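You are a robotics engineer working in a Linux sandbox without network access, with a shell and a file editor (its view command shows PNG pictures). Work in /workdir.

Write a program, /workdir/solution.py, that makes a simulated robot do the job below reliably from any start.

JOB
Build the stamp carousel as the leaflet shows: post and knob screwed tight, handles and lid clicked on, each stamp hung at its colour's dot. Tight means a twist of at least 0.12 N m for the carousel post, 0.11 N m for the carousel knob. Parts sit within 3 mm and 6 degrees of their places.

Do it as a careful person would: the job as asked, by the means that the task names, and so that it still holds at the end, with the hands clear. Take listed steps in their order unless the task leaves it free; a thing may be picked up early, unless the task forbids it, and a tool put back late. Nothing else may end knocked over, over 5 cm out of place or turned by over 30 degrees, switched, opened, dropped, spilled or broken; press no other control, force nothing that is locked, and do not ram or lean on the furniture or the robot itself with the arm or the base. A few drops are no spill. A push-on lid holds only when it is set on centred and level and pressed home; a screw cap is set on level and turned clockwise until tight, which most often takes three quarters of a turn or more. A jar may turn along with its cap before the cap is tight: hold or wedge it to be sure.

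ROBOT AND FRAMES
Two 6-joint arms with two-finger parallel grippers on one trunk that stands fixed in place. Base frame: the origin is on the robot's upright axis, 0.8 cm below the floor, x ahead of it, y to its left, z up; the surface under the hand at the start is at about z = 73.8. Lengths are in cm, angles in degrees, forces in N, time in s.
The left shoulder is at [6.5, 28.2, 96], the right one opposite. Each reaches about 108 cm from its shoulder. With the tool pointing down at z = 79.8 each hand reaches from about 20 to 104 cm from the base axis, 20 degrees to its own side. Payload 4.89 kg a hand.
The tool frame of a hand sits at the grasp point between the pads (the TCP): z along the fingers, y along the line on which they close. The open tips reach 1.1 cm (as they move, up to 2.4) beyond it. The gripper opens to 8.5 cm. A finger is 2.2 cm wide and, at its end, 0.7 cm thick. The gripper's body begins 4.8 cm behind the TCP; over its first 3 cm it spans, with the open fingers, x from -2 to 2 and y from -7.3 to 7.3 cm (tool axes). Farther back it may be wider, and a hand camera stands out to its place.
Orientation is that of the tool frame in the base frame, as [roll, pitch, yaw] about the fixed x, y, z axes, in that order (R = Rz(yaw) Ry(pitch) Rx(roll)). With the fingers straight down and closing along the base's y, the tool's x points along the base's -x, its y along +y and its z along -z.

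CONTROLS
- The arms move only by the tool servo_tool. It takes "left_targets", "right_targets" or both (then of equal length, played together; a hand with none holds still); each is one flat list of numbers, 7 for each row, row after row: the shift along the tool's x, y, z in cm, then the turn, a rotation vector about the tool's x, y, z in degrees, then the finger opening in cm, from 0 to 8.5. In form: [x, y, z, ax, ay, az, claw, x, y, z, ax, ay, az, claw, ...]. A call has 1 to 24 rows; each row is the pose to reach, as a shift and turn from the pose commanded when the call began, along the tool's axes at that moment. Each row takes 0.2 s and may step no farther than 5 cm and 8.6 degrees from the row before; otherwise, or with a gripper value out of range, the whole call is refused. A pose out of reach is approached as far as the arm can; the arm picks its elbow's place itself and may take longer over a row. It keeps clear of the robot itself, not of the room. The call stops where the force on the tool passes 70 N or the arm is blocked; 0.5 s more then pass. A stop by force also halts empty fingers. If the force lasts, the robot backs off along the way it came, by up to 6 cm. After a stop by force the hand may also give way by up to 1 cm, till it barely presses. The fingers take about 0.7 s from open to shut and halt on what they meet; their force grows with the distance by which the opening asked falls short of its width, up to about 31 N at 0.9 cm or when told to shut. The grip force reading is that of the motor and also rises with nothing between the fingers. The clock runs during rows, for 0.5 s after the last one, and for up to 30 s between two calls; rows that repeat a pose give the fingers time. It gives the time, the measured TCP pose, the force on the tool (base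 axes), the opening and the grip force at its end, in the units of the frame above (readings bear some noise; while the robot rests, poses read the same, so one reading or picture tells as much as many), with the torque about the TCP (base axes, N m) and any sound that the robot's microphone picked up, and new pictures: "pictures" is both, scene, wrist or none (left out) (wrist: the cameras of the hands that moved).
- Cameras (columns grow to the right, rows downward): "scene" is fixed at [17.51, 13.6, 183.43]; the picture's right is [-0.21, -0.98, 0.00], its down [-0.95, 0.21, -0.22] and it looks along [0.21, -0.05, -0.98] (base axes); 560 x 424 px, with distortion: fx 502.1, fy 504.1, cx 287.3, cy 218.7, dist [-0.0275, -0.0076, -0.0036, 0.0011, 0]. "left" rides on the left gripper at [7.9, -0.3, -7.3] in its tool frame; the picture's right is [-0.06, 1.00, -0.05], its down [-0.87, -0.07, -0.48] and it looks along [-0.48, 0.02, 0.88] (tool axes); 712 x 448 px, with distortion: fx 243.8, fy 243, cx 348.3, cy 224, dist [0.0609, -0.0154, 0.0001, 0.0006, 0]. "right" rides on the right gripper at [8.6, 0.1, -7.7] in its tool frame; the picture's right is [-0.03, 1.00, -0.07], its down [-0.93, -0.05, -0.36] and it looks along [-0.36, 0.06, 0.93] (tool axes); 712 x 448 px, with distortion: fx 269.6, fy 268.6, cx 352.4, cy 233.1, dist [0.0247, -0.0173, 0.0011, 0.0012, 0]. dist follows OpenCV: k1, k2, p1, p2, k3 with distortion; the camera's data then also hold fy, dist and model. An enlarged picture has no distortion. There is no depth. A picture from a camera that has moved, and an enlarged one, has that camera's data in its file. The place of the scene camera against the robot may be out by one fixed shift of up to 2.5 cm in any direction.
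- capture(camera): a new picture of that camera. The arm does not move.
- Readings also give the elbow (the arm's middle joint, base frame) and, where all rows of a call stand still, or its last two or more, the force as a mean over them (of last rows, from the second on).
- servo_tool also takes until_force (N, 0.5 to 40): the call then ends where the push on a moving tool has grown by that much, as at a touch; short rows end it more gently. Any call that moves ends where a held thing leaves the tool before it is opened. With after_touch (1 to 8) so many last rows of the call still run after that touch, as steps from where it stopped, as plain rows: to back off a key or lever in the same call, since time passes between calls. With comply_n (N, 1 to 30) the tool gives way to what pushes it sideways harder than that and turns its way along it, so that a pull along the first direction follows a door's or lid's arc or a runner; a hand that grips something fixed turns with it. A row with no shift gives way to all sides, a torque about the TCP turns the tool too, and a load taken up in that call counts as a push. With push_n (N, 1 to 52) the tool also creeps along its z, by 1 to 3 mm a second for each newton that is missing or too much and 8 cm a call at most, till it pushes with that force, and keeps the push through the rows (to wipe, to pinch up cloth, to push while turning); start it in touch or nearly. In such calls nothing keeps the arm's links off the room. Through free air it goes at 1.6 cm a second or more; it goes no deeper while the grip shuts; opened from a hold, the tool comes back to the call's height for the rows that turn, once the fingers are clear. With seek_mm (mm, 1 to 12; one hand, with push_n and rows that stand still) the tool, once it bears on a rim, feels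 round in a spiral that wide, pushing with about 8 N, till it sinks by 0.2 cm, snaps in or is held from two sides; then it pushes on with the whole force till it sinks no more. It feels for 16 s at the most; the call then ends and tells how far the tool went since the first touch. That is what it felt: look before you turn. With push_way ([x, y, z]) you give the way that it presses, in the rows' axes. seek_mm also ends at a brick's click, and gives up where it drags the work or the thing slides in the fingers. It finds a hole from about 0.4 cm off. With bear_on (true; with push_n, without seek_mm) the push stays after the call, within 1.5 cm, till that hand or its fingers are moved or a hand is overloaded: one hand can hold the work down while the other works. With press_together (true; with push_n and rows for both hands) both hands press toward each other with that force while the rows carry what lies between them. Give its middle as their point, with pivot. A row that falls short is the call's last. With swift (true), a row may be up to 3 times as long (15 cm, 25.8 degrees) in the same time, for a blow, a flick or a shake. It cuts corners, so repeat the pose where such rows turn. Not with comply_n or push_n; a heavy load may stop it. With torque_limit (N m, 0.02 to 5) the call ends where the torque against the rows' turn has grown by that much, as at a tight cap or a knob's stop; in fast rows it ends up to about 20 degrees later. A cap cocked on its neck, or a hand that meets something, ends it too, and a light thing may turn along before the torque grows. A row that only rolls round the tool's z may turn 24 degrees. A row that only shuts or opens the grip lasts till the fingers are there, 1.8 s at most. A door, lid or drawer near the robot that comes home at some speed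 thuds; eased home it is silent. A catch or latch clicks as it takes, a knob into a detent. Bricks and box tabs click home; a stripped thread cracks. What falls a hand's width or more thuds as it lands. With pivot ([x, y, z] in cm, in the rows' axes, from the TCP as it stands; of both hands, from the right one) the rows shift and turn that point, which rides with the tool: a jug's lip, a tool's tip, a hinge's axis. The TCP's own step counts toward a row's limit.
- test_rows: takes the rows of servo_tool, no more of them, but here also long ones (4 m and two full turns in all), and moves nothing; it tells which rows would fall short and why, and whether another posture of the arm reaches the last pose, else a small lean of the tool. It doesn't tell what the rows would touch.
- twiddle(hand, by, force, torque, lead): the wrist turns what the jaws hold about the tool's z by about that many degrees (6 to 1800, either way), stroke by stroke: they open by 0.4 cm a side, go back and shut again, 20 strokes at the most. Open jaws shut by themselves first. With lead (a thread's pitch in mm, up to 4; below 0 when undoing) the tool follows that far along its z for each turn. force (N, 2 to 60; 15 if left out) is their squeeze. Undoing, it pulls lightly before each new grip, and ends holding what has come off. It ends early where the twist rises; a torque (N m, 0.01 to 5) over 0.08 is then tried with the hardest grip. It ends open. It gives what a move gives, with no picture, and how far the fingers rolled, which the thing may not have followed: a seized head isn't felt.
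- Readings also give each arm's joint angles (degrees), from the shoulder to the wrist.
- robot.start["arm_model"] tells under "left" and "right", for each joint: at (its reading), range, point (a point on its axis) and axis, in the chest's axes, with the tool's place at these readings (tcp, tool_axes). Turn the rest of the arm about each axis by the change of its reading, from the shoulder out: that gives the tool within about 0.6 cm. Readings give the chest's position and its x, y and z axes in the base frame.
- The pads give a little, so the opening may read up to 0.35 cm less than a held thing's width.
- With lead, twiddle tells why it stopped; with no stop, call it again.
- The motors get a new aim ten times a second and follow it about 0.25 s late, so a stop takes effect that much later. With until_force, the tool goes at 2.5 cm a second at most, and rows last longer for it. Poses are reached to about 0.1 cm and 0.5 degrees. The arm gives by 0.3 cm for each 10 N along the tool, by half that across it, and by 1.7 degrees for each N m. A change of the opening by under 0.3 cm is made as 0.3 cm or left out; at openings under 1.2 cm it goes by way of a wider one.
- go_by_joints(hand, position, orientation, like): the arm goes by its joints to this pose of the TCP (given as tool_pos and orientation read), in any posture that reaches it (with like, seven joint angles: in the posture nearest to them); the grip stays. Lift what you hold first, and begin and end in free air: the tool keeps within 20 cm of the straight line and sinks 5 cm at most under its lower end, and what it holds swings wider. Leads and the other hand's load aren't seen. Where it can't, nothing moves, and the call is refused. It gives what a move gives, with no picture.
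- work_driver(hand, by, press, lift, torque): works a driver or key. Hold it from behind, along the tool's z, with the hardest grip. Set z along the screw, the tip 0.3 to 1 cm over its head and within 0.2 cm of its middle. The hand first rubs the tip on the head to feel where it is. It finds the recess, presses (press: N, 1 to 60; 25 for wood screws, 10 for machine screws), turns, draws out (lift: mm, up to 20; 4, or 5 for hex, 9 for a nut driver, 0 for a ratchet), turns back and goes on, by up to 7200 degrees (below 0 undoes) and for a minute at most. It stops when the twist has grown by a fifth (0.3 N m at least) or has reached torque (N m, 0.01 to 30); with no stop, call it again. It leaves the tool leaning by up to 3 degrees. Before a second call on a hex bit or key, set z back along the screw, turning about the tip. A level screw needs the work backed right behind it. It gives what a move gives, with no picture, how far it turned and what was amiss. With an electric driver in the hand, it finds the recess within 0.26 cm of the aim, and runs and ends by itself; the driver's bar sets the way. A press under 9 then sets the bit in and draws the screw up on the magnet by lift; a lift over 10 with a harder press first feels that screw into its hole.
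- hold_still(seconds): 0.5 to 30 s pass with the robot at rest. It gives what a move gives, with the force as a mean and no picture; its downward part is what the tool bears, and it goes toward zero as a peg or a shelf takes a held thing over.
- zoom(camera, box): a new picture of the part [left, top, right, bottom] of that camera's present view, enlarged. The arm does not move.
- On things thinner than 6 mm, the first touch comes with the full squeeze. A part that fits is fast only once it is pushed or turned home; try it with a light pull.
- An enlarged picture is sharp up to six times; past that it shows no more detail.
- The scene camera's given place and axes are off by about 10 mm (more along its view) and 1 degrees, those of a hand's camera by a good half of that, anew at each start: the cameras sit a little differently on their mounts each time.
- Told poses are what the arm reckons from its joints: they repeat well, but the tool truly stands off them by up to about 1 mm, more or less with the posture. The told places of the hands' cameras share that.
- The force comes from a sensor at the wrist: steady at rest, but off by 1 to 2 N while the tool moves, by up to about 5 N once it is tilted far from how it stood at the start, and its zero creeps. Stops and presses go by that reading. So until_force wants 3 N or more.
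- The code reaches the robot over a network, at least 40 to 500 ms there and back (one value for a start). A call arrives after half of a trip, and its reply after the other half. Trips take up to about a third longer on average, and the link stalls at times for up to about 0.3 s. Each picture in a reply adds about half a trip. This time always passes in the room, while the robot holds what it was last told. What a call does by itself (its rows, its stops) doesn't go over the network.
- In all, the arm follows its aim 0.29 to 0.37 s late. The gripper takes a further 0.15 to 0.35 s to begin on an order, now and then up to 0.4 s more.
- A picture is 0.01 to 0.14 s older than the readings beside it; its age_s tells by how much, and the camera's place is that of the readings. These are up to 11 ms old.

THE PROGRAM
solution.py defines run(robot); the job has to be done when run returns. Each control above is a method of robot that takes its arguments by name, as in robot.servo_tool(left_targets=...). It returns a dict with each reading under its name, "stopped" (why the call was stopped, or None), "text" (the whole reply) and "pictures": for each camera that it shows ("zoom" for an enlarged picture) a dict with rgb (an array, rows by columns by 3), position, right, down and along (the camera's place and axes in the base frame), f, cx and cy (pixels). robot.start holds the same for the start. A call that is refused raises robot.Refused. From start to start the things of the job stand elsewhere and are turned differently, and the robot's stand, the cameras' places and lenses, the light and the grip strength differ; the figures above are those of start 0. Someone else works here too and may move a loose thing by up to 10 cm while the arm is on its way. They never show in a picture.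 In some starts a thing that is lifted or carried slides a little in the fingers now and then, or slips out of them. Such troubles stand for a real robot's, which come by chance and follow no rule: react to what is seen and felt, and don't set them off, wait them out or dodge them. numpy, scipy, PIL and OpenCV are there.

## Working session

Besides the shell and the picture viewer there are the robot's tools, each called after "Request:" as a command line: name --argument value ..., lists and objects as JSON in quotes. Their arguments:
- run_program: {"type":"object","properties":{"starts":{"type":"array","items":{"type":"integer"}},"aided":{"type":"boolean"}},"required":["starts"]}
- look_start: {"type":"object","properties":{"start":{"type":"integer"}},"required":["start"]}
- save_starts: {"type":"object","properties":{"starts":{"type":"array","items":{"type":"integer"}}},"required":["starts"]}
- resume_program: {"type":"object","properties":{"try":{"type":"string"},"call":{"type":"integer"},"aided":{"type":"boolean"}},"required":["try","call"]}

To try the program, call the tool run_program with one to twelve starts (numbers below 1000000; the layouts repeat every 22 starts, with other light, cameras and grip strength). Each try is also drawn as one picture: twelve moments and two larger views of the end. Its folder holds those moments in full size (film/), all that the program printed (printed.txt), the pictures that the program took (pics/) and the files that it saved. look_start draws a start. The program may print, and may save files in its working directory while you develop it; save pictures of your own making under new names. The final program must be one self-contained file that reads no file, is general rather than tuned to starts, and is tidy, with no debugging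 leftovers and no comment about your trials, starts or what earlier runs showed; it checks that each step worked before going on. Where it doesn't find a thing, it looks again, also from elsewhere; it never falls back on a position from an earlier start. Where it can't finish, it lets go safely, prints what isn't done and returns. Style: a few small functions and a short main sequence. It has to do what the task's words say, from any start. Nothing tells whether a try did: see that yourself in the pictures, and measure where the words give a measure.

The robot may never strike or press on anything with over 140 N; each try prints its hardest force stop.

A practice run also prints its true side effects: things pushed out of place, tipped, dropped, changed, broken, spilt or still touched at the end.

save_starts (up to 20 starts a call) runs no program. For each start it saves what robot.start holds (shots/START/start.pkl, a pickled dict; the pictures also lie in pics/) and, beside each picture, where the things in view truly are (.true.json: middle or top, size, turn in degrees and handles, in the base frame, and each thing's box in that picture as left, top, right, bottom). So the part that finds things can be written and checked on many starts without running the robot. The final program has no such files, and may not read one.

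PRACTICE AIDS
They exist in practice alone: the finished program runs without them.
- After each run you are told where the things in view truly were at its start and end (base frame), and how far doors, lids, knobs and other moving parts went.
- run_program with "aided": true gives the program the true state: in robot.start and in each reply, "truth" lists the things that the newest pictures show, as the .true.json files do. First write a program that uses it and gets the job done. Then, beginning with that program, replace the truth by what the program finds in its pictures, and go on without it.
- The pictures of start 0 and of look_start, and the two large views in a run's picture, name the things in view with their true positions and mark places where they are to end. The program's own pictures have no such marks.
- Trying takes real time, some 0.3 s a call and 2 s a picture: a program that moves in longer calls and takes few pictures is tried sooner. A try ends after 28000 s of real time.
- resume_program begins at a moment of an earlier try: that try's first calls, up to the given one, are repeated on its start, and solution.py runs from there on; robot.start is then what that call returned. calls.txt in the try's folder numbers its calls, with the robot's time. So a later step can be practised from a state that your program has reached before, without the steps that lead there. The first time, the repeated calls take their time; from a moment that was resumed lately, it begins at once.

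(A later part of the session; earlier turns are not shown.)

```bash
cd /workdir; cat tmp/lg.sh tmp/tr.sh tmp/st.py tmp/dry.py tmp/off.py tmp/par.sh; ls runs | tail -15; free -m; nproc; df -h /workdir
```

```text
#!/bin/bash
# lg.sh run from to : log lines between call numbers
awk -v a=$2 -v b=$3 '$1>=a && $1<=b' /workdir/runs/$1/log.txt | grep -v -e ' survey' -e ' approach' | cut -c1-${4:-150} | sed 's/0\.00/0/g; s/-0\]/0]/g; s/-0 /0 /g; s/ [0-9]*s / /'
#!/bin/bash
# tr.sh run [n lines before] [pattern] : context of each trouble
grep -v ' survey' /workdir/runs/$1/log.txt | grep -B${2:-3} "TROUBLE.*$3" | cut -c1-${4:-140} | sed 's/0\.00/0/g; s/-0\]/0]/g; s/-0 /0 /g; s/ [0-9]*s / /; s/; the commanded.*//'
"""offline replay: b=state(run,call); p=picture(run,call,b); show(list of (picture,parts))"""
import pickle,sys,glob,time,types,json,os
exec(''.join(open(f).read() for f in sorted(glob.glob('/workdir/src/*.py'))))
np.set_printoptions(suppress=True,linewidth=200,precision=2)
def _fmt(a):
    if isinstance(a,(float,np.floating)): return '%.2f'%a
    return str(a).replace('.0,',',')
VERBOSE=[1]
def debug(*a):
    if VERBOSE[0]: print(' '.join(map(_fmt,a)))
def truth(p): return ''
@cache
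def states(run): return pickle.load(open(f'/workdir/runs/{run}/states.pkl','rb'))
def calls(run): return [k for k in states(run) if k!='start']
def state(run,call):
    call=max(k for k in calls(run) if k<=call); S=states(run)[call]
    b=Bench(types.SimpleNamespace(start=states(run)['start'])); b.mat.size,b.mat.local=S['mat']; b.call=call; b.truth=S['truth']
    for h,v in zip(b.hands,S['hands']): h.mount,h.told_mount,h.mat_hue,h.pose,h.width,h.claw=v
    b.busy=getattr(b,S['busy']); K=dict(KIT,base=BASE,leaflet=STAND)
    for name,stamp,size,pose,host,box in S['parts']:
        kind=Kind([Box(2*box[0][0],2*box[0][1],-box[0][2],box[0][2],at=box[1])]) if box else STAMPS[name] if stamp else K[name]
        if pose is not None: pose=shift(*pose[:3,3])@turn(*turn_of(np.float64(pose)))
        b.parts.append(Part(name,kind,size,pose))
    b.base=b['base']
    for p,q in zip(b.parts,S['parts']):
        if q[4]: p.fix_on(b[q[4]])
    return b
def picture(run,call,b=None,dist=24):
    s=state(run,call); assert s.call==call,s.call
    f=sorted(glob.glob(f'/workdir/runs/{run}/pics/*zoom.png'),key=lambda f:int(os.path.basename(f).split('_')[0]))[calls(run).index(call)][:-4]; J=json.load(open(f+'.json')); J['rgb']=cv2.imread(f+'.png')[...,::-1]
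    return Picture(J,s.busy,dist)
def before(run,call,n=2): return [picture(run,k) for k in [k for k in calls(run) if k<=call][-n:]]
def draw(p,parts,sce=None):
    im=np.ascontiguousarray(np.clip(p.rgb[...,::-1]*1.3,0,255).astype(np.uint8))
    for q in parts:
        if q.local is not None:
            for a in p.project(p.edges_of(q,sce)[:,:3]): cv2.circle(im,tuple(np.int32(a*16)),14,(255,0,255),-1,cv2.LINE_AA,4)
    return im
def show(ims,cols=2,scale=.7):
    ims=[cv2.resize(i,(int(712*scale),int(448*scale)),interpolation=cv2.INTER_AREA) for i in ims]
    while len(ims)%cols: ims.append(0*ims[0])
    cv2.imwrite('/workdir/tmp/m.png',np.vstack([np.hstack(ims[k:k+cols]) for k in range(0,len(ims),cols)]))
"""dry run of the planner on tmp/world{i}.pkl with perfect vision and no physics"""
exec(open('/workdir/tmp/st.py').read())
LOG=[]
def debug(*a):
    if a[0]=='plan': LOG.append(a)
    if VERBOSE[0]>1: print(*map(_fmt,a))
ROWS=[0]
def _servo(self,poses,**o):
    P=np.array([self.pose,*poses]); assert len(poses)<=24; m=inv(P[:-1])@P[1:]
    assert norm(m[:,:3,3],axis=1).max()<4.9 and norm(turn_of(m),axis=1).max()<8.4,(norm(m[:,:3,3],axis=1).max(),norm(turn_of(m),axis=1).max())
    ROWS[0]+=len(poses); self.pose=poses[-1]; self.width=max(self.claw,self.holding); return 'x' if 'torque_limit' in o else None
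def _feel(self,goal,force=4.0):
    self.trail.append(self.pose); self.servo([*between(self.pose,shift(z={5:0,4:.7,3:.4}[force])@goal,.15,22)]); return force<5
def _push(self,force,**o):
    if force>20: self.heard+='snap'
Hand.servo,Hand.feel,Hand.push,Hand.holding=_servo,_feel,_push,0
Hand.call=lambda *a,**k:'rose'; Hand.photo=lambda *a:None; Bench.find=lambda *a:True
confirm=lambda b,h,p:p.pose; in_hand=lambda b,h:h.load.part.local; fit=lambda *a,**k:1
_pick,_let=pick,let_go; OUT=[]
def pick(b,m):
    m.hand.holding=m.width; a=LOG[-1]; P=np.array(a[-1])
    OUT.append(f"{m.part.name[:3]}{'' if m.goal.host else '*'}{m.hand.side[0].upper()}{a[3]:.0f}"+('' if m.gap>1 else 'g')+('/' if m.goal.host and tilt_of(m.goal.pose@m.grasp@DOWN)>20 else '')); return _pick(b,m)
def let_go(h,*a): _let(h,*a); h.holding=0
def make(i):
    s,mat,parts=pickle.load(open(f'/workdir/tmp/world{i}.pkl','rb'))
    b=Bench(types.SimpleNamespace(start=pickle.load(open(f'/workdir/shots/{i}/start.pkl','rb')))); b.mat.size,b.mat.local=s,mat; K=dict(KIT,base=BASE)
    for name,pose,box in parts:
        if name=='leaflet': b.parts.append(Part(name,STAND,box,pose)); continue
        p=Part(name,K[name],s,pose); b.parts.append(p)
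        if tilt_of(pose)<7 or tilt_of(pose)>120: p.pose=about(p.centre,swing(p.pose[:3,2],UP))@p.pose
        elif not p.kind.period: p.pose=p.pose@turn(z=heading(p.pose[2]))
    b.base=b['base']; sc=b.scenery()
    for p in b.parts[2:]: p.pose=shift(z=-np.quantile(p.skin[:,2]-(mat[2,3]-.55*(sc.inside_mat(p.skin)<0)),.003))@p.pose
    for h in b.hands: h.pose=h.parking
    return b
def dry(b,steps):
    for name in steps:
        try:
            b.tried,b.left.heard,b.right.heard=[],'',''; STEPS[name](b)
        except Trouble as t: OUT.append(f'FAIL {name}: {t}'); break
if __name__=='__main__':
    for i in map(int,sys.argv[1:]):
        t=time.time(); OUT.clear(); ROWS[0]=0; dry(make(i),list(STEPS)[1:]); print(i,*OUT,'%ds rows %d'%(time.time()-t,ROWS[0]),flush=True)
import pickle,sys,glob,time,types
exec(''.join(open(f).read() for f in sorted(glob.glob('/workdir/src/*.py'))))
np.set_printoptions(suppress=True,linewidth=200,precision=2)
cv2.setNumThreads(1); debug=print
def pic(d,dist=48,hue=None):
    h=types.SimpleNamespace(told_mount=inv(d['tool'])@d['pose'],width=8.5,mat_hue=hue); h.mount=h.told_mount
    P=d['pose']; return Picture(dict(rgb=d['rgb'],f=d['f'],cx=d['centre'][0],cy=d['centre'][1],position=P[:3,3],right=P[:3,0],down=P[:3,1],along=P[:3,2]),h,dist)
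def load(i):
    D=pickle.load(open(f'/workdir/runs/009_start{i}/survey.pkl','rb'))
    S=[pic(p) for p in D['survey']]; base=Part('base',BASE,1.01,D['logo'][0]@inv(LOGO)); hue={}
    for k in (0,1):
        g=lattice(base.pose@shift(-12,0,-1.35),4,25,1)
        hue['lr'[k]]=np.median(np.vstack([p.sample(p.hues,g)[p.shows(g)] for p in S[4*k:4*k+4]]),0)
        for p in S[4*k:4*k+4]: p.hand.mat_hue=hue['lr'[k]]
    B=[pic(p,25,hue['l']) for t,ps in D['close'] if t['name']=='base' for p in ps]
    gs=[base.at(D['logo'][0]@turn(z=a)@inv(LOGO)) for a in (-6,-3,0,3,6)]
    sc=[fit(g,B,None,(1,1,0,0,0,10,.03),.7) for g in gs]; base=gs[np.argmax(sc)]
    return D,S,base,hue,sc

def world(i,verbose=True):
    D,S,base,hue,sc=load(i); s=base.size
    mat=Part('mat',MAT,s,base.place(shift(-5.67,0,-1.35))); p0=mat.pose; lf=find_leaflet([pic(p) for p in D['leaf']],base)
    parts=[base,lf]; fit(mat,S,Scenery(parts,mat),FLAT,1.5); out=f'{i} mat {norm((inv(p0)@mat.pose)[:3,3]):.2f}'; t0=time.time()
    for name,kind,n in [('disc',DISC,1),('lid',LID,1),('pad',PAD,1)]+[(c,block_kind(c),1) for c in DOTS]+[('bearing',BEARING,1),('knob',KNOB,1),('handle',HANDLE,6),('post',POST,1),('collar',COLLAR,1)]:
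        t=time.time(); P=search(Part(name,kind,s),S,Scenery(parts,mat),n); F=search.last; parts=parts+P
        err=[min([norm(f.centre-t['centre']) for f in F[:n]]+[99]) for t in D['truth'] if name in t['name'].split()]
        out+=f' | {name[:4]} '+','.join('%.0f'%(100*f.score) for f in F[:n])+('/%.0f'%max([0]+[100*g.score for _,g in search.all if abs(tilt_of(g.pose)-tilt_of(F[0].pose))>30 and norm(g.centre-F[0].centre)<2]) if F else '')+(' t%.0f'%tilt_of(P[0].pose) if n==1 and P and tilt_of(P[0].pose)>5 else '')+('(%.0f)'%(100*F[n].score) if len(F)>n else '')+(' ERR%s'%np.round(err,1) if err and max(err)>.35 else '')+(' %.0fs'%(time.time()-t) if time.time()-t>8 else '')
    print(out,'%.0fs'%(time.time()-t0),flush=True)
    pickle.dump((s,mat.pose,[(p.name,p.pose,p.size) for p in parts]),open(f'/workdir/tmp/world{i}.pkl','wb'))
    return S,parts
def draw(p,parts):
    im=np.ascontiguousarray(np.clip(p.rgb[...,::-1]*1.3,0,255).astype(np.uint8))
    for q in parts:
        for a in p.project(p.edges_of(q,None)[:,:3]): cv2.circle(im,tuple(np.int32(a*16)),8,(255,0,255),-1,cv2.LINE_AA,4)
    return im
if __name__=='__main__':
    CONVINCING=.08
    for i in map(int,sys.argv[1:]):
        S,parts=world(i); I=[draw(S[k],parts) for k in (0,2,4,5)]
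        cv2.imwrite(f'/workdir/tmp/w{i}.png',np.vstack([np.hstack(I[:2]),np.hstack(I[2:])]))
#!/bin/bash
# par.sh script args... : splits args over 2 processes
s=$1; shift; a=(); b=(); k=0; for x in "$@"; do if ((k++%2)); then b+=($x); else a+=($x); fi; done
export OMP_NUM_THREADS=1 OPENBLAS_NUM_THREADS=1
python3 $s ${a[@]} > /workdir/tmp/o1.txt 2>&1 & python3 $s ${b[@]} > /workdir/tmp/o2.txt 2>&1; wait; cat /workdir/tmp/o1.txt /workdir/tmp/o2.txt
019_start0
019_start3
019_start5
020_start1
020_start10
020_start11
020_start12
020_start13
020_start2
020_start25
020_start4
020_start6
020_start7
020_start8
020_start9
               total        used        free      shared  buff/cache   available
Mem:            3984         370        3508          13         334        3614
Swap:              0           0           0
2
Filesystem      Size  Used Avail Use% Mounted on
/dev/vda        252G  3.7G   78G   5% /
```

```bash
cd /workdir && for s in 4 7 9 12; do echo "== $s"; awk '/DONE ink pad/{f=1} f{print} /DONE lid/{exit}' runs/020_start$s/log.txt | grep -v approach | cut -c1-190; done
```

```text
== 4
811 2575s DONE ink pad
815 2590s find lid 0.79 [45.93 43.75 74.59] 0.73 moved [0.04 0.02 1.51] 
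815 2590s seated? lid 43.49 -2.30 35.39
815 2590s plan lid left 1.63 4 7.39 1.10 [[22, 28, 76, -0, 0, 98.0], [-29, 51, 78, 0, 0, 113.0]]
820 2606s find pad 0.59 [52.90 0.84 76.24] 0.24 moved [0.03 -0.02 0.25] ERR[0.00 0.04 0.04] t0
823 2621s confirm lid 0.85 [0.02 0.01 -0.00] 0.03
827 2630s confirm lid 0.76 [0.01 -0.02 0.00] 0.02
828 2634s grip 7.32 7.39
829 2634s in hand lid 0.82 [-0.06 0.03 0.15] -0.12 
834 2648s in hand lid 0.68 [-0.04 0.03 0.14] -0.33 
834 2648s slide 0.01 [0.01 0.00 -0.01] [0.01 -0.20 0.00]
835 2648s confirm pad 0.64 [0.02 0.04 -0.00] 0.08
837 2655s touch lid [0.00 0.01 -0.34] [0.01 0.34 0.10]
843 2672s confirm lid 0.66 [0.01 0.01 0.00] 0.09
846 2681s !! snap None 22 []
851 2691s find lid 0.75 [52.90 0.72 77.03] 0.30 moved [0.07 0.20 0.41] 
851 2691s seated? lid 0.11 0.11 0.28
851 2691s DONE lid
== 7
939 2955s DONE ink pad
944 2974s find lid 0.88 [59.50 52.74 74.90] 0.26 moved [0.04 0.01 1.20] 
944 2974s seated? lid 47.51 -2.38 32.01
944 2974s plan lid left 1.51 3 7.32 1.10 [[26, 43, 76, -0, 0, 40.0], [-15, 67, 79, 0, -0, 113.0]]
949 2990s find pad 0.60 [76.98 8.60 76.59] 0.63 moved [0.04 0.01 0.65] ERR[-0.02 0.00 -0.11] t0
952 3004s confirm lid 0.89 [-0.03 -0.01 -0.00] 0.01
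956 3013s confirm lid 0.85 [-0.03 -0.01 0.00] 0.01
957 3016s grip 7.33 7.32
958 3016s in hand lid 0.84 [0.01 0.01 0.01] -0.01 
963 3031s in hand lid 0.67 [0.02 0.02 -0.01] -0.21 
963 3031s slide 0.01 [0.01 0.00 -0.01] [0.06 -0.21 0.01]
964 3031s confirm pad 0.59 [0.05 -0.08 -0.00] 0.21
966 3039s touch lid [-0.01 -0.04 -0.26] [0.04 0.26 0.11]
971 3052s confirm lid 0.77 [0.06 -0.01 0.00] 0.07
974 3061s !! snap None 22 []
979 3073s find lid 0.83 [77.02 8.55 77.38] 0.35 moved [0.07 0.12 0.26] 
979 3073s seated? lid 0.07 0.11 0.10
979 3073s DONE lid
== 9
1044 3474s DONE ink pad
1049 3491s find lid 0.86 [63.34 36.34 73.29] 0.06 moved [0.07 0.06 0.28] 
1049 3491s seated? lid 47.56 -2.42 32.85
1049 3491s plan lid left 1.99 5 7.48 1.10 [[8, 46, 74, -0, -0, -68.0], [-25, 79, 77, 0, -0, 112.0]]
1054 3510s find pad 0.58 [80.46 -8.00 75.05] 1.22 moved [0.02 -0.02 1.22] ERR[-0.04 0.00 -0.05] t0
1057 3525s confirm lid 0.84 [-0.03 -0.02 -0.00] 0.01
1061 3534s confirm lid 0.75 [-0.05 0.03 -0.00] 0.12
1062 3538s grip 7.51 7.48
1063 3538s in hand lid 0.73 [0.08 0.04 -0.04] 0.09 
1068 3555s in hand lid 0.17 [-0.52 0.05 0.36] -4.43 
1068 3555s slide 0.38 [-0.60 0.01 0.40] [0.02 -4.52 -0.01]
1069 3555s confirm pad 0.50 [-0.13 0.00 -0.00] 0.28
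1073 3566s touch lid [-0.01 -0.02 -1.07] [0.10 1.07 0.21]
1075 3585s touch lid [0.16 0.23 -1.05] [0.25 1.06 0.32]
1077 3605s touch lid [0.04 0.26 -1.05] [0.26 1.05 0.46]
1077 3605s TROUBLE the lid does not go into its place
1089 3641s find lid 0.82 [63.27 36.31 73.32] 0.29 moved [0.71 0.17 4.82] 
1089 3641s seated? lid 47.55 -2.39 32.66
1089 3641s plan lid left 2.09 5 7.48 1.10 [[8, 46, 74, 0, 0, 111.0], [-25, 79, 77, 0, -0, 112.0]]
1094 3659s find pad 0.52 [80.55 -8.01 75.03] 0.18 moved [0.09 -0.00 0.56] ERR[0.05 -0.01 -0.07] t0
1097 3679s confirm lid 0.89 [0.03 -0.02 -0.00] 0.01
1099 3686s confirm lid 0.82 [-0.04 -0.00 0.00] 0.00
1100 3689s grip 7.51 7.48
1101 3689s in hand lid 0.75 [0.03 0.04 -0.06] -1.32 
1106 3705s in hand lid 0.70 [0.05 0.04 -0.03] -0.36 
1106 3705s slide 0.08 [0.02 -0.01 0.03] [-0.01 0.96 0.04]
1107 3705s confirm pad 0.57 [-0.06 0.04 0.00] 1.25
1111 3717s touch lid [-0.02 0.02 -0.31] [0.03 0.31 0.30]
1116 3730s confirm lid 0.77 [0.03 -0.02 0.00] 0.07
1118 3738s !! snap None 14 []
1123 3751s find lid 0.84 [80.51 -8.07 75.98] 0.33 moved [0.08 -0.00 0.59] 
1123 3751s seated? lid 0.15 0.27 0.09
1123 3751s TROUBLE the lid does not sit as it should
1129 3770s find lid 0.83 [80.53 -8.03 75.96] 0.88 moved [0.04 0.02 0.88] 
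1129 3770s seated? lid 0.14 0.24 0.16
1129 3770s DONE lid
== 12
1027 3082s DONE ink pad
1031 3096s find lid 0.86 [61.14 29.87 73.40] 0.23 moved [0.02 0.01 1.58] 
1031 3096s seated? lid 37.57 -2.35 80.02
1031 3096s plan lid left 1.62 2 7.23 1.10 [[1, 45, 75, 0, 0, 8.0], [-23, 74, 77, 0, -0, 113.0]]
1036 3113s find pad 0.61 [78.08 -3.67 75.04] 1.35 moved [0.01 0.04 1.35] ERR[-0.02 0.03 -0.06] t0
1039 3126s confirm lid 0.87 [-0.00 -0.03 0.00] 0.06
1041 3132s confirm lid 0.80 [-0.02 -0.00 -0.00] 0.01
1042 3135s grip 7.24 7.23
1043 3135s in hand lid 0.81 [-0.01 0.01 0.01] -0.15 
1048 3148s in hand lid 0.79 [0.00 0.01 -0.00] -0.35 
1048 3148s slide 0.01 [0.01 -0.00 -0.01] [0.02 -0.21 0.02]
1049 3148s confirm pad 0.66 [0.00 0.03 -0.00] 0.34
1051 3155s touch lid [0.02 -0.01 -0.32] [0.03 0.32 0.31]
1057 3172s confirm lid 0.76 [0.01 0.01 -0.00] 0.20
1060 3182s !! snap None 22 []
1065 3192s find lid 0.85 [78.12 -3.65 75.94] 0.16 moved [0.04 0.04 0.71] 
1065 3192s seated? lid 0.04 0.24 0.33
1065 3192s DONE lid
```

```bash
cd /workdir && for r in runs/020_start* runs/019_start*; do grep -h -B1 ' slide ' $r/log.txt | awk -v r=$r '/in hand/{l=$0} / slide /{n++; if ($4>0.08) {print r; print "   " l; print "   " $0}} END{print r, n, "carries"}' | cut -c1-150; done; grep -h "slipped" runs/020_start*/log.txt
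```

```text
runs/020_start1
   116 284s in hand post 0.48 [0.01 0.03 0.31] 0.39 ERR[0.02 -0.02 0.21] t0
   116 284s slide 0.24 [-0.02 -0.01 0.28] [-0.18 0.39 0.02]
runs/020_start1
   187 580s in hand disc 0.44 [0.07 0.02 0.60] -1.19 ERR[0.08 -0.07 0.56] t0
   187 580s slide 0.52 [0.03 -0.00 0.58] [0.20 -1.14 -0.61]
runs/020_start1 5 carries
runs/020_start10  carries
runs/020_start11  carries
runs/020_start12
   630 2001s in hand orange 0.50 [0.06 0.04 -0.04] 1.36 ERR[0.09 0.02 0.01] t1
   630 2001s slide 0.11 [-0.05 0.01 0.10] [-0.05 1.45 0.05]
runs/020_start12
   662 2088s in hand orange 0.56 [0.06 0.09 -0.02] 0.80 ERR[-0.02 -0.03 0.00] t1
   662 2088s slide 0.09 [0.02 0.00 0.02] [-0.03 1.16 -0.05]
runs/020_start12
   915 2766s in hand handle 0.30 [0.12 0.06 0.06] -0.06 ERR[0.07 -0.00 0.24] t81
   915 2766s slide 0.14 [-0.02 0.01 0.15] [0.07 -1.26 0.11]
runs/020_start12 30 carries
runs/020_start13  carries
runs/020_start2  carries
runs/020_start25 14 carries
runs/020_start4 22 carries
runs/020_start6  carries
runs/020_start7
   253 805s in hand disc 0.31 [-0.05 0.00 -0.00] -0.45 ERR[-0.01 0.13 0.05] t1
   253 805s slide 0.12 [-0.01 0.00 -0.01] [-0.03 0.18 0.90]
runs/020_start7
   629 2063s in hand handle 0.64 [0.09 0.05 0.09] -0.40 ERR[0.11 -0.07 0.13] t0
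   629 2063s slide 0.19 [0.05 -0.01 0.16] [0.15 0.98 -0.03]
runs/020_start7 24 carries
runs/020_start8  carries
runs/020_start9
   545 1946s in hand blue 0.45 [-0.01 0.05 0.10] 1.73 ERR[0.03 0.04 0.14] t0
   545 1946s slide 0.11 [0.10 0.01 0.05] [0.01 0.16 0.02]
runs/020_start9
   857 2906s in hand handle 0.60 [0.00 0.04 0.20] 2.17 ERR[-24.76 6.59 3.73] t85
   857 2906s slide 0.30 [0.01 -0.02 0.25] [0.11 2.67 0.19]
runs/020_start9
   1068 3555s in hand lid 0.17 [-0.52 0.05 0.36] -4.43 
   1068 3555s slide 0.38 [-0.60 0.01 0.40] [0.02 -4.52 -0.01]
runs/020_start9 34 carries
runs/019_start0
   113 308s in hand post 0.46 [-0.07 0.01 -0.01] [0.06 0.51 -0.00] ERR[0.03 0.05 -0.09] t0
   113 308s slide [-0.01 0.00 0.00] [-0.00 -0.10 -0.00]
runs/019_start0
   148 488s in hand bearing 0.55 [0.00 0.01 -0.07] [-0.02 0.08 -0.00] ERR[-0.01 0.06 0.01] t1
   148 488s slide [-0.01 0.00 0.01] [-0.01 -0.30 -0.00]
runs/019_start0
   178 575s in hand disc 0.42 [-0.04 -0.00 -0.05] [-0.04 -0.00 -0.11] ERR[-0.03 0.03 -0.02] t0
   178 575s slide [-0.00 -0.00 -0.00] [-0.00 -0.00 0.08]
runs/019_start0
   205 653s in hand collar 0.31 [-0.03 0.01 -0.03] [-0.00 -2.26 -0.00] ERR[-0.03 -0.01 -0.01] t0
   205 653s slide [-0.07 -0.00 0.07] [-0.00 -2.53 -0.00]
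runs/019_start0
   233 726s in hand knob 0.32 [-0.02 -0.00 -0.06] [0.03 -0.20 0.00] ERR[0.01 0.02 -0.05] t1
   233 726s slide [0.01 -0.00 -0.01] [-0.00 -0.12 0.00]
runs/019_start0
   276 996s in hand handle 0.35 [0.03 0.03 -0.04] [-0.18 -0.63 0.10] ERR[-0.01 -0.06 -0.02] t1
   276 996s slide [-0.02 -0.01 0.02] [-0.04 0.07 0.02]
runs/019_start0
   313 1091s in hand green 0.48 [0.01 0.03 -0.03] [-0.25 0.54 -0.07] ERR[0.03 -0.01 -0.03] t1
   313 1091s slide [-0.01 0.01 -0.03] [-0.01 -0.38 -0.08]
runs/019_start0
   343 1175s in hand red 0.45 [0.07 0.04 -0.13] [0.05 1.25 -0.05] ERR[0.05 0.10 0.04] t3
   343 1175s slide [0.07 0.00 -0.05] [-0.00 0.29 -0.03]
runs/019_start0
   374 1258s in hand handle 0.34 [0.02 0.01 0.01] [0.03 0.28 -0.02] ERR[-15.59 -8.08 -1.52] t0
   374 1258s slide [-0.01 -0.00 0.02] [0.00 0.30 -0.00]
runs/019_start0
   406 1337s in hand red 0.44 [0.08 -0.02 -0.09] [0.40 -0.40 0.09] ERR[0.02 -0.05 0.06] t1
   406 1337s slide [0.04 0.00 -0.14] [0.03 -1.07 0.07]
runs/019_start0
   433 1405s in hand blue 0.24 [-0.08 0.02 0.12] [0.00 2.26 0.00] ERR[0.09 0.03 -0.18] t0
   433 1405s slide [0.01 0.01 -0.01] [-0.03 1.32 0.03]
runs/019_start0
   464 1476s in hand handle 0.35 [0.02 0.02 0.02] [0.03 0.24 -0.02] ERR[-18.61 4.97 6.19] t75
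   464 1476s slide [0.01 0.00 -0.00] [0.02 0.41 -0.01]
runs/019_start0
   501 1572s in hand blue 0.35 [0.08 -0.01 -0.06] [0.14 0.33 -0.01] ERR[0.02 0.01 -0.01] t1
   501 1572s slide [-0.01 -0.01 -0.03] [-0.02 -0.33 -0.01]
runs/019_start0
   529 1649s in hand orange 0.53 [-0.08 0.01 0.04] [0.02 -0.27 -0.02] ERR[0.04 -0.01 -0.05] t1
   529 1649s slide [0.02 -0.00 -0.02] [0.00 0.23 -0.01]
runs/019_start0
   565 1753s in hand handle 0.29 [0.02 0.03 0.01] [-0.05 0.12 0.05] ERR[-0.02 -0.04 -0.06] t0
   565 1753s slide [-0.01 0.00 -0.00] [-0.04 -0.09 0.04]
runs/019_start0
   608 1868s in hand orange 0.54 [-0.03 0.01 -0.04] [-0.02 0.55 -0.00] ERR[0.02 0.08 -0.08] t0
   608 1868s slide [0.00 0.00 -0.02] [-0.02 -0.08 0.01]
runs/019_start0
   645 1972s in hand handle 0.35 [0.05 0.03 0.01] [-0.16 0.34 0.09] ERR[-0.00 -0.08 -0.03] t1
   645 1972s slide [-0.00 0.00 0.01] [-0.01 -0.05 0.01]
runs/019_start0
   674 2044s in hand purple 0.45 [0.06 0.01 -0.09] [0.06 0.25 -0.01] ERR[-0.03 -0.08 0.09] t1
   674 2044s slide [0.03 -0.00 -0.08] [0.07 -0.66 -0.01]
runs/019_start0
   715 2162s in hand handle 0.46 [0.06 0.02 -0.08] [-0.06 0.03 0.03] ERR[0.01 -0.02 -0.02] t1
   715 2162s slide [-0.00 -0.01 0.00] [-0.00 -0.01 0.00]
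runs/019_start0
   747 2243s in hand yellow 0.50 [-0.02 0.01 0.05] [0.00 0.38 -0.07] ERR[-0.00 -0.06 -0.08] t0
   747 2243s slide [0.01 0.00 0.01] [-0.04 0.19 -0.00]
runs/019_start0
   783 2347s in hand pad 0.41 [-0.08 0.01 0.09] [-0.01 -0.89 0.02] ERR[-0.07 0.22 -0.16] t0
   783 2347s slide [0.05 0.01 0.03] [-0.01 1.26 0.03]
runs/019_start0 21 carries
runs/019_start3
   116 298s in hand post 0.44 [-0.01 -0.06 0.01] [-0.33 0.14 -0.00] ERR[-0.03 -0.08 -0.04] t1
   116 298s slide [-0.03 -0.01 0.01] [0.06 -0.18 -0.00]
runs/019_start3
   152 498s in hand bearing 0.44 [-0.01 -0.04 -0.04] [0.01 -0.57 0.00] ERR[-0.07 -0.07 -0.05] t1
   152 498s slide [-0.01 -0.00 0.02] [0.00 -0.21 0.00]
runs/019_start3
   184 588s in hand disc 0.28 [-0.01 -0.05 0.03] [-0.19 0.20 -0.82] ERR[-0.03 -0.05 -0.04] t0
   184 588s slide [0.02 -0.01 0.02] [0.01 0.08 -0.72]
runs/019_start3
   213 671s in hand collar 0.33 [-0.03 -0.04 0.02] [0.00 -2.80 -0.00] ERR[-0.00 -0.03 -0.04] t0
   213 671s slide [0.02 0.01 -0.08] [0.01 -3.61 -0.00]
runs/019_start3
   240 741s in hand knob 0.42 [-0.01 -0.06 -0.01] [-0.02 -0.48 0.00] ERR[-0.09 -0.08 -0.03] t0
   240 741s slide [0.01 0.00 0.00] [-0.00 0.10 0.00]
runs/019_start3
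   287 1010s in hand handle 0.39 [0.07 0.02 -0.01] [-0.03 0.47 0.02] ERR[-17.10 -14.24 6.15] t84
   287 1010s slide [0.00 0.01 0.01] [0.01 0.44 -0.01]
runs/019_start3
   333 1133s in hand green 0.46 [-0.08 -0.04 0.11] [-0.33 0.17 -0.02] ERR[0.01 -0.04 -0.10] t1
   333 1133s slide [-0.03 -0.01 0.08] [0.01 0.29 0.00]
runs/019_start3
   371 1240s in hand handle 0.38 [0.04 0.03 0.03] [-0.19 0.73 0.11] ERR[-10.04 -16.19 6.18] t84
   371 1240s slide [0.00 0.00 0.01] [-0.05 0.40 0.03]
runs/019_start3
   404 1325s in hand red 0.42 [0.02 0.01 -0.02] [0.03 -0.25 0.04] ERR[-0.10 0.07 0.03] t0
   404 1325s slide [0.01 0.00 -0.04] [0.07 -0.29 0.05]
runs/019_start3
   432 1390s in hand blue 0.36 [0.07 -0.02 0.02] [-0.06 2.69 0.11] ERR[-0.05 0.08 0.03] t3
   432 1390s slide [0.11 0.01 -0.08] [-0.00 0.69 0.05]
runs/019_start3
   454 1433s in hand blue 0.36 [0.07 -0.01 -0.07] [-0.05 1.82 0.11] ERR[-0.08 0.04 -0.04] t1
   454 1433s slide [0.11 0.01 -0.09] [0.01 0.89 0.06]
runs/019_start3
   485 1511s in hand handle 0.38 [0.03 0.01 0.03] [-0.10 -0.27 0.06] ERR[0.05 -0.01 0.05] t0
   485 1511s slide [-0.00 0.00 0.01] [-0.01 -0.07 0.00]
runs/019_start3
   529 1631s in hand blue 0.36 [-0.00 0.01 -0.07] [-0.32 -0.61 0.09] ERR[0.01 -0.11 0.10] t1
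   529 1631s slide [0.02 0.00 -0.07] [-0.03 -0.40 0.02]
runs/019_start3
   563 1713s in hand handle 0.26 [0.00 -0.02 0.03] [-0.04 0.57 0.09] ERR[-0.02 0.01 0.00] t1
   563 1713s slide [0.02 -0.01 -0.03] [0.03 0.75 -0.05]
runs/019_start3
   588 1768s in hand handle 0.46 [0.03 -0.04 -0.04] [-0.03 -0.33 -0.00] ERR[-0.07 -0.02 0.02] t0
   588 1768s slide [-0.01 -0.01 0.03] [0.04 0.18 0.00]
runs/019_start3
   622 1861s in hand orange 0.27 [-0.02 -0.05 0.05] [0.00 1.96 -0.01] ERR[0.15 0.00 -0.17] t0
   622 1861s slide [-0.00 -0.00 0.00] [0.00 0.04 -0.02]
runs/019_start3
   659 1958s in hand handle 0.40 [0.02 0.01 0.02] [-0.01 0.10 -0.02] ERR[-0.11 0.10 -0.06] t85
   659 1958s slide [-0.01 0.00 0.03] [-0.00 -0.27 -0.00]
runs/019_start3
   684 2020s in hand handle 0.34 [0.03 0.02 -0.05] [0.01 0.18 -0.01] ERR[-0.10 0.01 -0.02] t0
   684 2020s slide [-0.00 -0.00 -0.00] [0.01 0.20 -0.01]
runs/019_start3
   711 2087s in hand orange 0.25 [0.05 -0.07 -0.14] [0.02 1.44 -0.05] ERR[0.00 -0.05 0.09] t1
   711 2087s slide [-0.04 -0.00 0.05] [-0.00 -0.42 0.02]
runs/019_start3
   759 2204s in hand orange 0.29 [0.11 -0.07 -0.21] [-0.00 -0.61 0.01] ERR[-0.06 0.03 0.14] t3
   759 2204s slide [-0.02 -0.00 0.04] [-0.01 0.09 0.01]
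runs/019_start3
   788 2273s in hand orange 0.24 [-0.24 -0.02 0.26] [0.06 -3.09 -0.07] ERR[0.49 -0.23 -0.13] t1
   788 2273s slide [-0.02 0.05 0.02] [0.01 2.86 0.02]
runs/019_start3
   819 2352s in hand handle 0.39 [0.01 0.00 -0.01] [0.05 0.85 -0.05] ERR[-0.05 0.09 -0.01] t1
   819 2352s slide [-0.01 -0.00 0.01] [-0.02 0.09 0.02]
runs/019_start3 22 carries
runs/019_start5
   117 311s in hand post 0.47 [-0.11 0.02 0.10] [0.19 -0.10 0.00] ERR[0.05 0.03 -0.18] t0
   117 311s slide [-0.05 -0.00 0.05] [-0.01 -0.13 0.00]
runs/019_start5
   171 545s in hand bearing 0.44 [0.00 0.02 0.00] [0.01 -0.68 -0.00] ERR[0.04 0.00 -0.04] t1
   171 545s slide [-0.01 0.00 0.01] [-0.00 -0.13 -0.00]
runs/019_start5
   202 631s in hand disc 0.33 [-0.01 0.00 -0.02] [0.14 -0.46 -0.09] ERR[0.03 -0.05 0.05] t0
   202 631s slide [0.00 -0.00 0.01] [-0.07 -0.03 0.07]
runs/019_start5
   278 840s in hand collar 0.31 [-0.06 0.02 0.02] [0.00 -3.23 -0.00] ERR[0.07 0.01 -0.10] t0
   278 840s slide [0.00 0.00 -0.06] [-0.01 -3.96 -0.00]
runs/019_start5
   306 912s in hand knob 0.44 [-0.01 0.02 0.00] [0.01 0.09 0.00] ERR[-0.01 -0.05 -0.05] t1
   306 912s slide [-0.01 -0.01 0.01] [0.02 0.17 0.00]
runs/019_start5
   340 1131s in hand green 0.36 [0.01 0.01 -0.06] [0.05 1.21 -0.09] ERR[-0.04 -0.01 -0.02] t2
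   340 1131s slide [0.10 -0.01 -0.09] [-0.01 0.35 -0.00]
runs/019_start5
   374 1223s in hand handle 0.38 [0.02 0.00 -0.01] [-0.21 0.43 0.01] ERR[-18.43 17.89 6.00] t84
   374 1223s slide [0.02 -0.00 -0.05] [0.06 -0.18 -0.00]
runs/019_start5
   405 1308s in hand green 0.38 [0.02 0.00 -0.09] [0.17 -0.53 0.03] ERR[-0.02 0.01 0.08] t0
   405 1308s slide [0.01 -0.01 -0.05] [0.01 -0.42 0.04]
runs/019_start5
   466 1463s in hand handle 0.69 [-0.16 -0.03 0.13] [-0.01 -0.94 -0.01] ERR[-0.02 -0.04 0.02] t0
   466 1463s slide [-0.04 0.00 -0.06] [-0.00 -0.35 -0.00]
runs/019_start5
   496 1539s in hand red 0.43 [0.01 -0.05 -0.04] [0.28 -0.18 0.06] ERR[-0.03 -0.08 0.01] t1
   496 1539s slide [0.03 -0.02 -0.06] [0.14 -0.31 0.05]
runs/019_start5
   539 1661s in hand handle 0.74 [-0.11 -0.04 0.17] [-0.03 -0.51 -0.03] ERR[-24.24 5.28 5.88] t84
   539 1661s slide [0.01 -0.00 0.04] [0.00 0.46 0.00]
runs/019_start5
   569 1738s in hand blue 0.37 [0.01 -0.02 0.02] [-0.12 0.39 0.04] ERR[-0.04 0.02 -0.07] t1
   569 1738s slide [-0.01 0.00 0.00] [-0.01 -0.06 0.03]
runs/019_start5
   607 1850s in hand handle 0.67 [-0.03 -0.03 0.08] [-0.01 0.35 -0.01] ERR[0.03 -0.01 -0.00] t1
   607 1850s slide [0.02 -0.00 -0.02] [0.00 0.13 0.00]
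runs/019_start5
   641 1939s in hand orange 0.48 [0.04 -0.05 -0.04] [0.18 -0.40 0.04] ERR[0.00 0.04 0.07] t1
   641 1939s slide [-0.01 0.01 -0.00] [-0.08 -0.12 0.01]
runs/019_start5
   672 2026s in hand purple 0.37 [-0.03 -0.03 0.05] [0.01 1.62 -0.01] ERR[-0.02 -0.07 -0.02] t0
   672 2026s slide [0.07 -0.00 -0.06] [0.01 0.25 0.01]
runs/019_start5
   700 2094s in hand handle 0.37 [0.04 -0.04 0.01] [0.04 -0.01 -0.03] ERR[-0.08 -0.01 -0.01] t0
   700 2094s slide [-0.00 -0.00 -0.00] [-0.01 -0.06 0.00]
runs/019_start5
   736 2185s in hand purple 0.40 [0.02 0.01 0.03] [-0.52 -0.05 0.05] ERR[-0.01 -0.01 0.02] t1
   736 2185s slide [0.04 0.01 -0.04] [-0.03 -0.04 0.06]
runs/019_start5
   802 2382s in hand handle 0.65 [-0.07 -0.02 0.12] [0.00 0.06 0.00] ERR[0.00 0.02 0.02] t1
   802 2382s slide [-0.05 0.00 -0.01] [-0.00 -0.50 -0.00]
runs/019_start5
   831 2456s in hand handle 0.65 [-0.13 -0.02 0.22] [-0.00 0.43 -0.00] ERR[-0.04 0.02 0.04] t1
   831 2456s slide [-0.09 0.00 0.09] [-0.00 -0.05 -0.00]
runs/019_start5
   861 2531s in hand handle 0.67 [-0.03 -0.02 0.04] [-0.01 -0.16 -0.01] ERR[0.06 -0.07 0.05] t0
   861 2531s slide [-0.03 0.00 -0.02] [0.00 -0.33 0.00]
runs/019_start5
   891 2606s in hand handle 0.68 [0.08 -0.03 -0.04] [-0.02 0.25 -0.02] ERR[-0.02 -0.03 -0.01] t0
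   891 2606s slide [-0.02 0.00 -0.04] [-0.00 -0.43 -0.00]
runs/019_start5
   920 2681s in hand handle 0.67 [-0.01 -0.03 0.01] [-0.01 -0.24 -0.01] ERR[0.01 -0.00 0.03] t0
   920 2681s slide [-0.02 0.00 -0.02] [-0.00 -0.34 -0.00]
runs/019_start5
   950 2757s in hand handle 0.65 [0.05 -0.03 -0.00] [-0.01 0.19 -0.01] ERR[-0.00 -0.05 -0.02] t1
   950 2757s slide [-0.02 0.00 -0.02] [-0.00 -0.33 -0.00]
runs/019_start5
   978 2830s in hand handle 0.66 [-0.08 -0.03 0.07] [-0.01 -0.54 -0.01] ERR[0.00 -0.04 0.03] t0
   978 2830s slide [-0.03 0.00 -0.03] [-0.00 -0.41 -0.00]
runs/019_start5 24 carries
207 652s TROUBLE the disc slipped from the fingers
833 2642s TROUBLE the yellow slipped from the fingers
594 2101s TROUBLE the blue slipped from the fingers
```

```bash
cd /workdir && grep -h "in hand" runs/020_start*/log.txt | awk '{print $5, $6}' | sort | awk '{a[$1]=a[$1]" "$2} END{for(k in a) print k":"a[k]}' | cut -c1-400; grep -h -B2 " twist " runs/020_start{4,7,9,12,25,1}/log.txt | grep -v approach | cut -c1-170
```

```text
orange: 0.18 0.20 0.22 0.22 0.38 0.39 0.40 0.41 0.42 0.43 0.44 0.44 0.44 0.44 0.45 0.45 0.45 0.46 0.46 0.46 0.47 0.47 0.47 0.47 0.49 0.50 0.50 0.51 0.51 0.51 0.52 0.52 0.53 0.54 0.54 0.54 0.54 0.56 0.57 0.62
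purple: 0.36 0.36 0.39 0.39 0.44 0.45 0.46 0.47 0.48 0.51
pad: 0.28 0.30 0.34 0.36 0.40 0.41 0.44 0.48
red: 0.40 0.40 0.40 0.41 0.42 0.43 0.43 0.44 0.47 0.48 0.49 0.51
lid: 0.17 0.67 0.68 0.70 0.73 0.75 0.79 0.81 0.82 0.84
yellow: 0.35 0.39 0.43 0.46 0.47 0.47 0.50 0.51 0.53 0.53 0.56
bearing: 0.37 0.41 0.44 0.45 0.47 0.47 0.48 0.49 0.53 0.55 0.58 0.59
knob: 0.41 0.42 0.44 0.46 0.46 0.48 0.49 0.49 0.49 0.50 0.50 0.53
disc: 0.26 0.30 0.31 0.40 0.41 0.41 0.43 0.43 0.43 0.44 0.44 0.44 0.44 0.44 0.47 0.48 0.50 0.52 0.53 0.54 0.55 0.55 0.55 0.56 0.60
post: 0.42 0.43 0.43 0.44 0.46 0.48 0.49 0.49 0.50 0.51 0.51 0.52
handle: 0.20 0.28 0.30 0.31 0.31 0.33 0.33 0.33 0.34 0.34 0.35 0.35 0.36 0.36 0.37 0.37 0.39 0.39 0.39 0.39 0.40 0.40 0.41 0.41 0.41 0.41 0.42 0.42 0.42 0.42 0.43 0.43 0.43 0.45 0.45 0.45 0.46 0.47 0.47 0.47 0.47 0.47 0.47 0.47 0.48 0.48 0.48 0.49 0.49 0.49 0.50 0.50 0.51 0.51 0.52 0.53 0.53 0.53 0.54 0.54 0.55 0.56 0.58 0.59 0.60 0.62 0.64 0.68 0.69 0.74
green: 0.27 0.30 0.32 0.32 0.33 0.36 0.37 0.37 0.39 0.40 0.40 0.41 0.41 0.43 0.44 0.45 0.48 0.48
collar: 0.20 0.20 0.21 0.22 0.23 0.23 0.24 0.24 0.25 0.25 0.26 0.28 0.35 0.37
blue: 0.32 0.33 0.33 0.35 0.35 0.36 0.37 0.37 0.38 0.40 0.42 0.43 0.44 0.45 0.45
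121 429s !! None the twist at the wrist rose to the torque asked for  [487.0]
123 432s !! None stopped in row 4 (left hand): the torque grew by the amount asked; the commanded pose is now the measured one  []
123 432s twist 23 -0.01 -0.21 2.05
--
277 1022s !! None the twist at the wrist rose to the torque asked for  [846.0]
279 1028s !! None stopped in row 7 (left hand): the torque grew by the amount asked; the commanded pose is now the measured one  []
279 1028s twist 23 0.03 -0.18 2.81
--
861 2737s twist -3.05 0.03 0.03 2.97
--
127 409s !! None the twist at the wrist rose to the torque asked for  [253.0]
129 413s !! None stopped in row 5 (left hand): the torque grew by the amount asked; the commanded pose is now the measured one  []
129 413s twist 23 -0.03 -0.06 2.03
--
346 1085s touch knob [0.01 0.04 -0.51] [0.04 0.51 0.42]
352 1238s !! None the twist at the wrist rose to the torque asked for  [845.0]
354 1242s !! None stopped in row 4 (left hand): the torque grew by the amount asked; the commanded pose is now the measured one  []
354 1242s twist 23 -0.03 -0.22 2.75
--
149 504s !! None the twist at the wrist rose to the torque asked for  [303.0]
151 508s !! None stopped in row 4 (left hand): the torque grew by the amount asked; the commanded pose is now the measured one  []
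151 508s twist 23 -0.05 -0.21 2.09
--
330 1258s !! None the twist at the wrist rose to the torque asked for  [406.0]
332 1263s !! None stopped in row 5 (left hand): the torque grew by the amount asked; the commanded pose is now the measured one  []
332 1263s twist 23 -0.03 -0.19 2.83
--
343 1293s seated? knob 0.03 0.01 0.00
346 1320s !! None the twist at the wrist rose to the torque asked for  [0.0]
348 1324s !! None stopped in row 4 (left hand): the torque grew by the amount asked; the commanded pose is now the measured one  []
348 1324s twist 23 -0.01 -0.17 2.83
--
358 1352s disc yaw -7.20
362 1378s twist -7.20 -0.01 -0.02 3.05
--
121 289s touch post [0.00 0.02 -0.42] [0.02 0.42 0.10]
127 402s !! None the twist at the wrist rose to the torque asked for  [255.0]
129 406s !! None stopped in row 8 (left hand): the torque grew by the amount asked; the commanded pose is now the measured one  []
129 406s twist 23 0.05 -0.19 1.99
--
252 751s touch knob [-0.05 -0.04 -0.64] [0.06 0.64 0.50]
259 942s !! None the twist at the wrist rose to the torque asked for  [435.0]
261 946s !! None stopped in row 4 (left hand): the torque grew by the amount asked; the commanded pose is now the measured one  []
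261 946s twist 23 0.01 0.02 2.76
--
277 997s !! None the twist at the wrist rose to the torque asked for  [1.0]
279 1000s !! None stopped in row 4 (left hand): the torque grew by the amount asked; the commanded pose is now the measured one  []
279 1000s twist 23 0.02 -0.19 2.76
--
289 1025s disc yaw -3.83
293 1051s twist -3.83 0.01 0.02 2.90
--
127 488s !! None the twist at the wrist rose to the torque asked for  [561.0]
129 493s !! None stopped in row 4 (left hand): the torque grew by the amount asked; the commanded pose is now the measured one  []
129 493s twist 23 -0.02 -0.07 2.05
--
261 1045s !! None the twist at the wrist rose to the torque asked for  [80.0]
263 1050s !! None stopped in row 4 (left hand): the torque grew by the amount asked; the commanded pose is now the measured one  []
263 1050s twist 23 0.02 -0.01 2.79
--
279 1107s twist -8.44 0.00 -0.01 3.04
--
285 1122s disc yaw -7.90
289 1149s twist -7.90 -0.01 -0.02 2.99
--
295 1163s disc yaw -3.17
299 1189s twist -3.17 0.00 0.00 2.88
--
127 409s !! None the twist at the wrist rose to the torque asked for  [201.0]
129 413s !! None stopped in row 4 (left hand): the torque grew by the amount asked; the commanded pose is now the measured one  []
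129 413s twist 23 -0.02 -0.08 2.08
--
256 780s touch knob [0.03 0.01 -0.54] [0.03 0.54 0.22]
262 931s !! None the twist at the wrist rose to the torque asked for  [742.0]
264 934s !! None stopped in row 4 (left hand): the torque grew by the amount asked; the commanded pose is now the measured one  []
264 934s twist 23 0.02 0.05 2.88
--
274 961s disc yaw -4.56
278 986s twist -4.56 0.00 0.00 2.92
```

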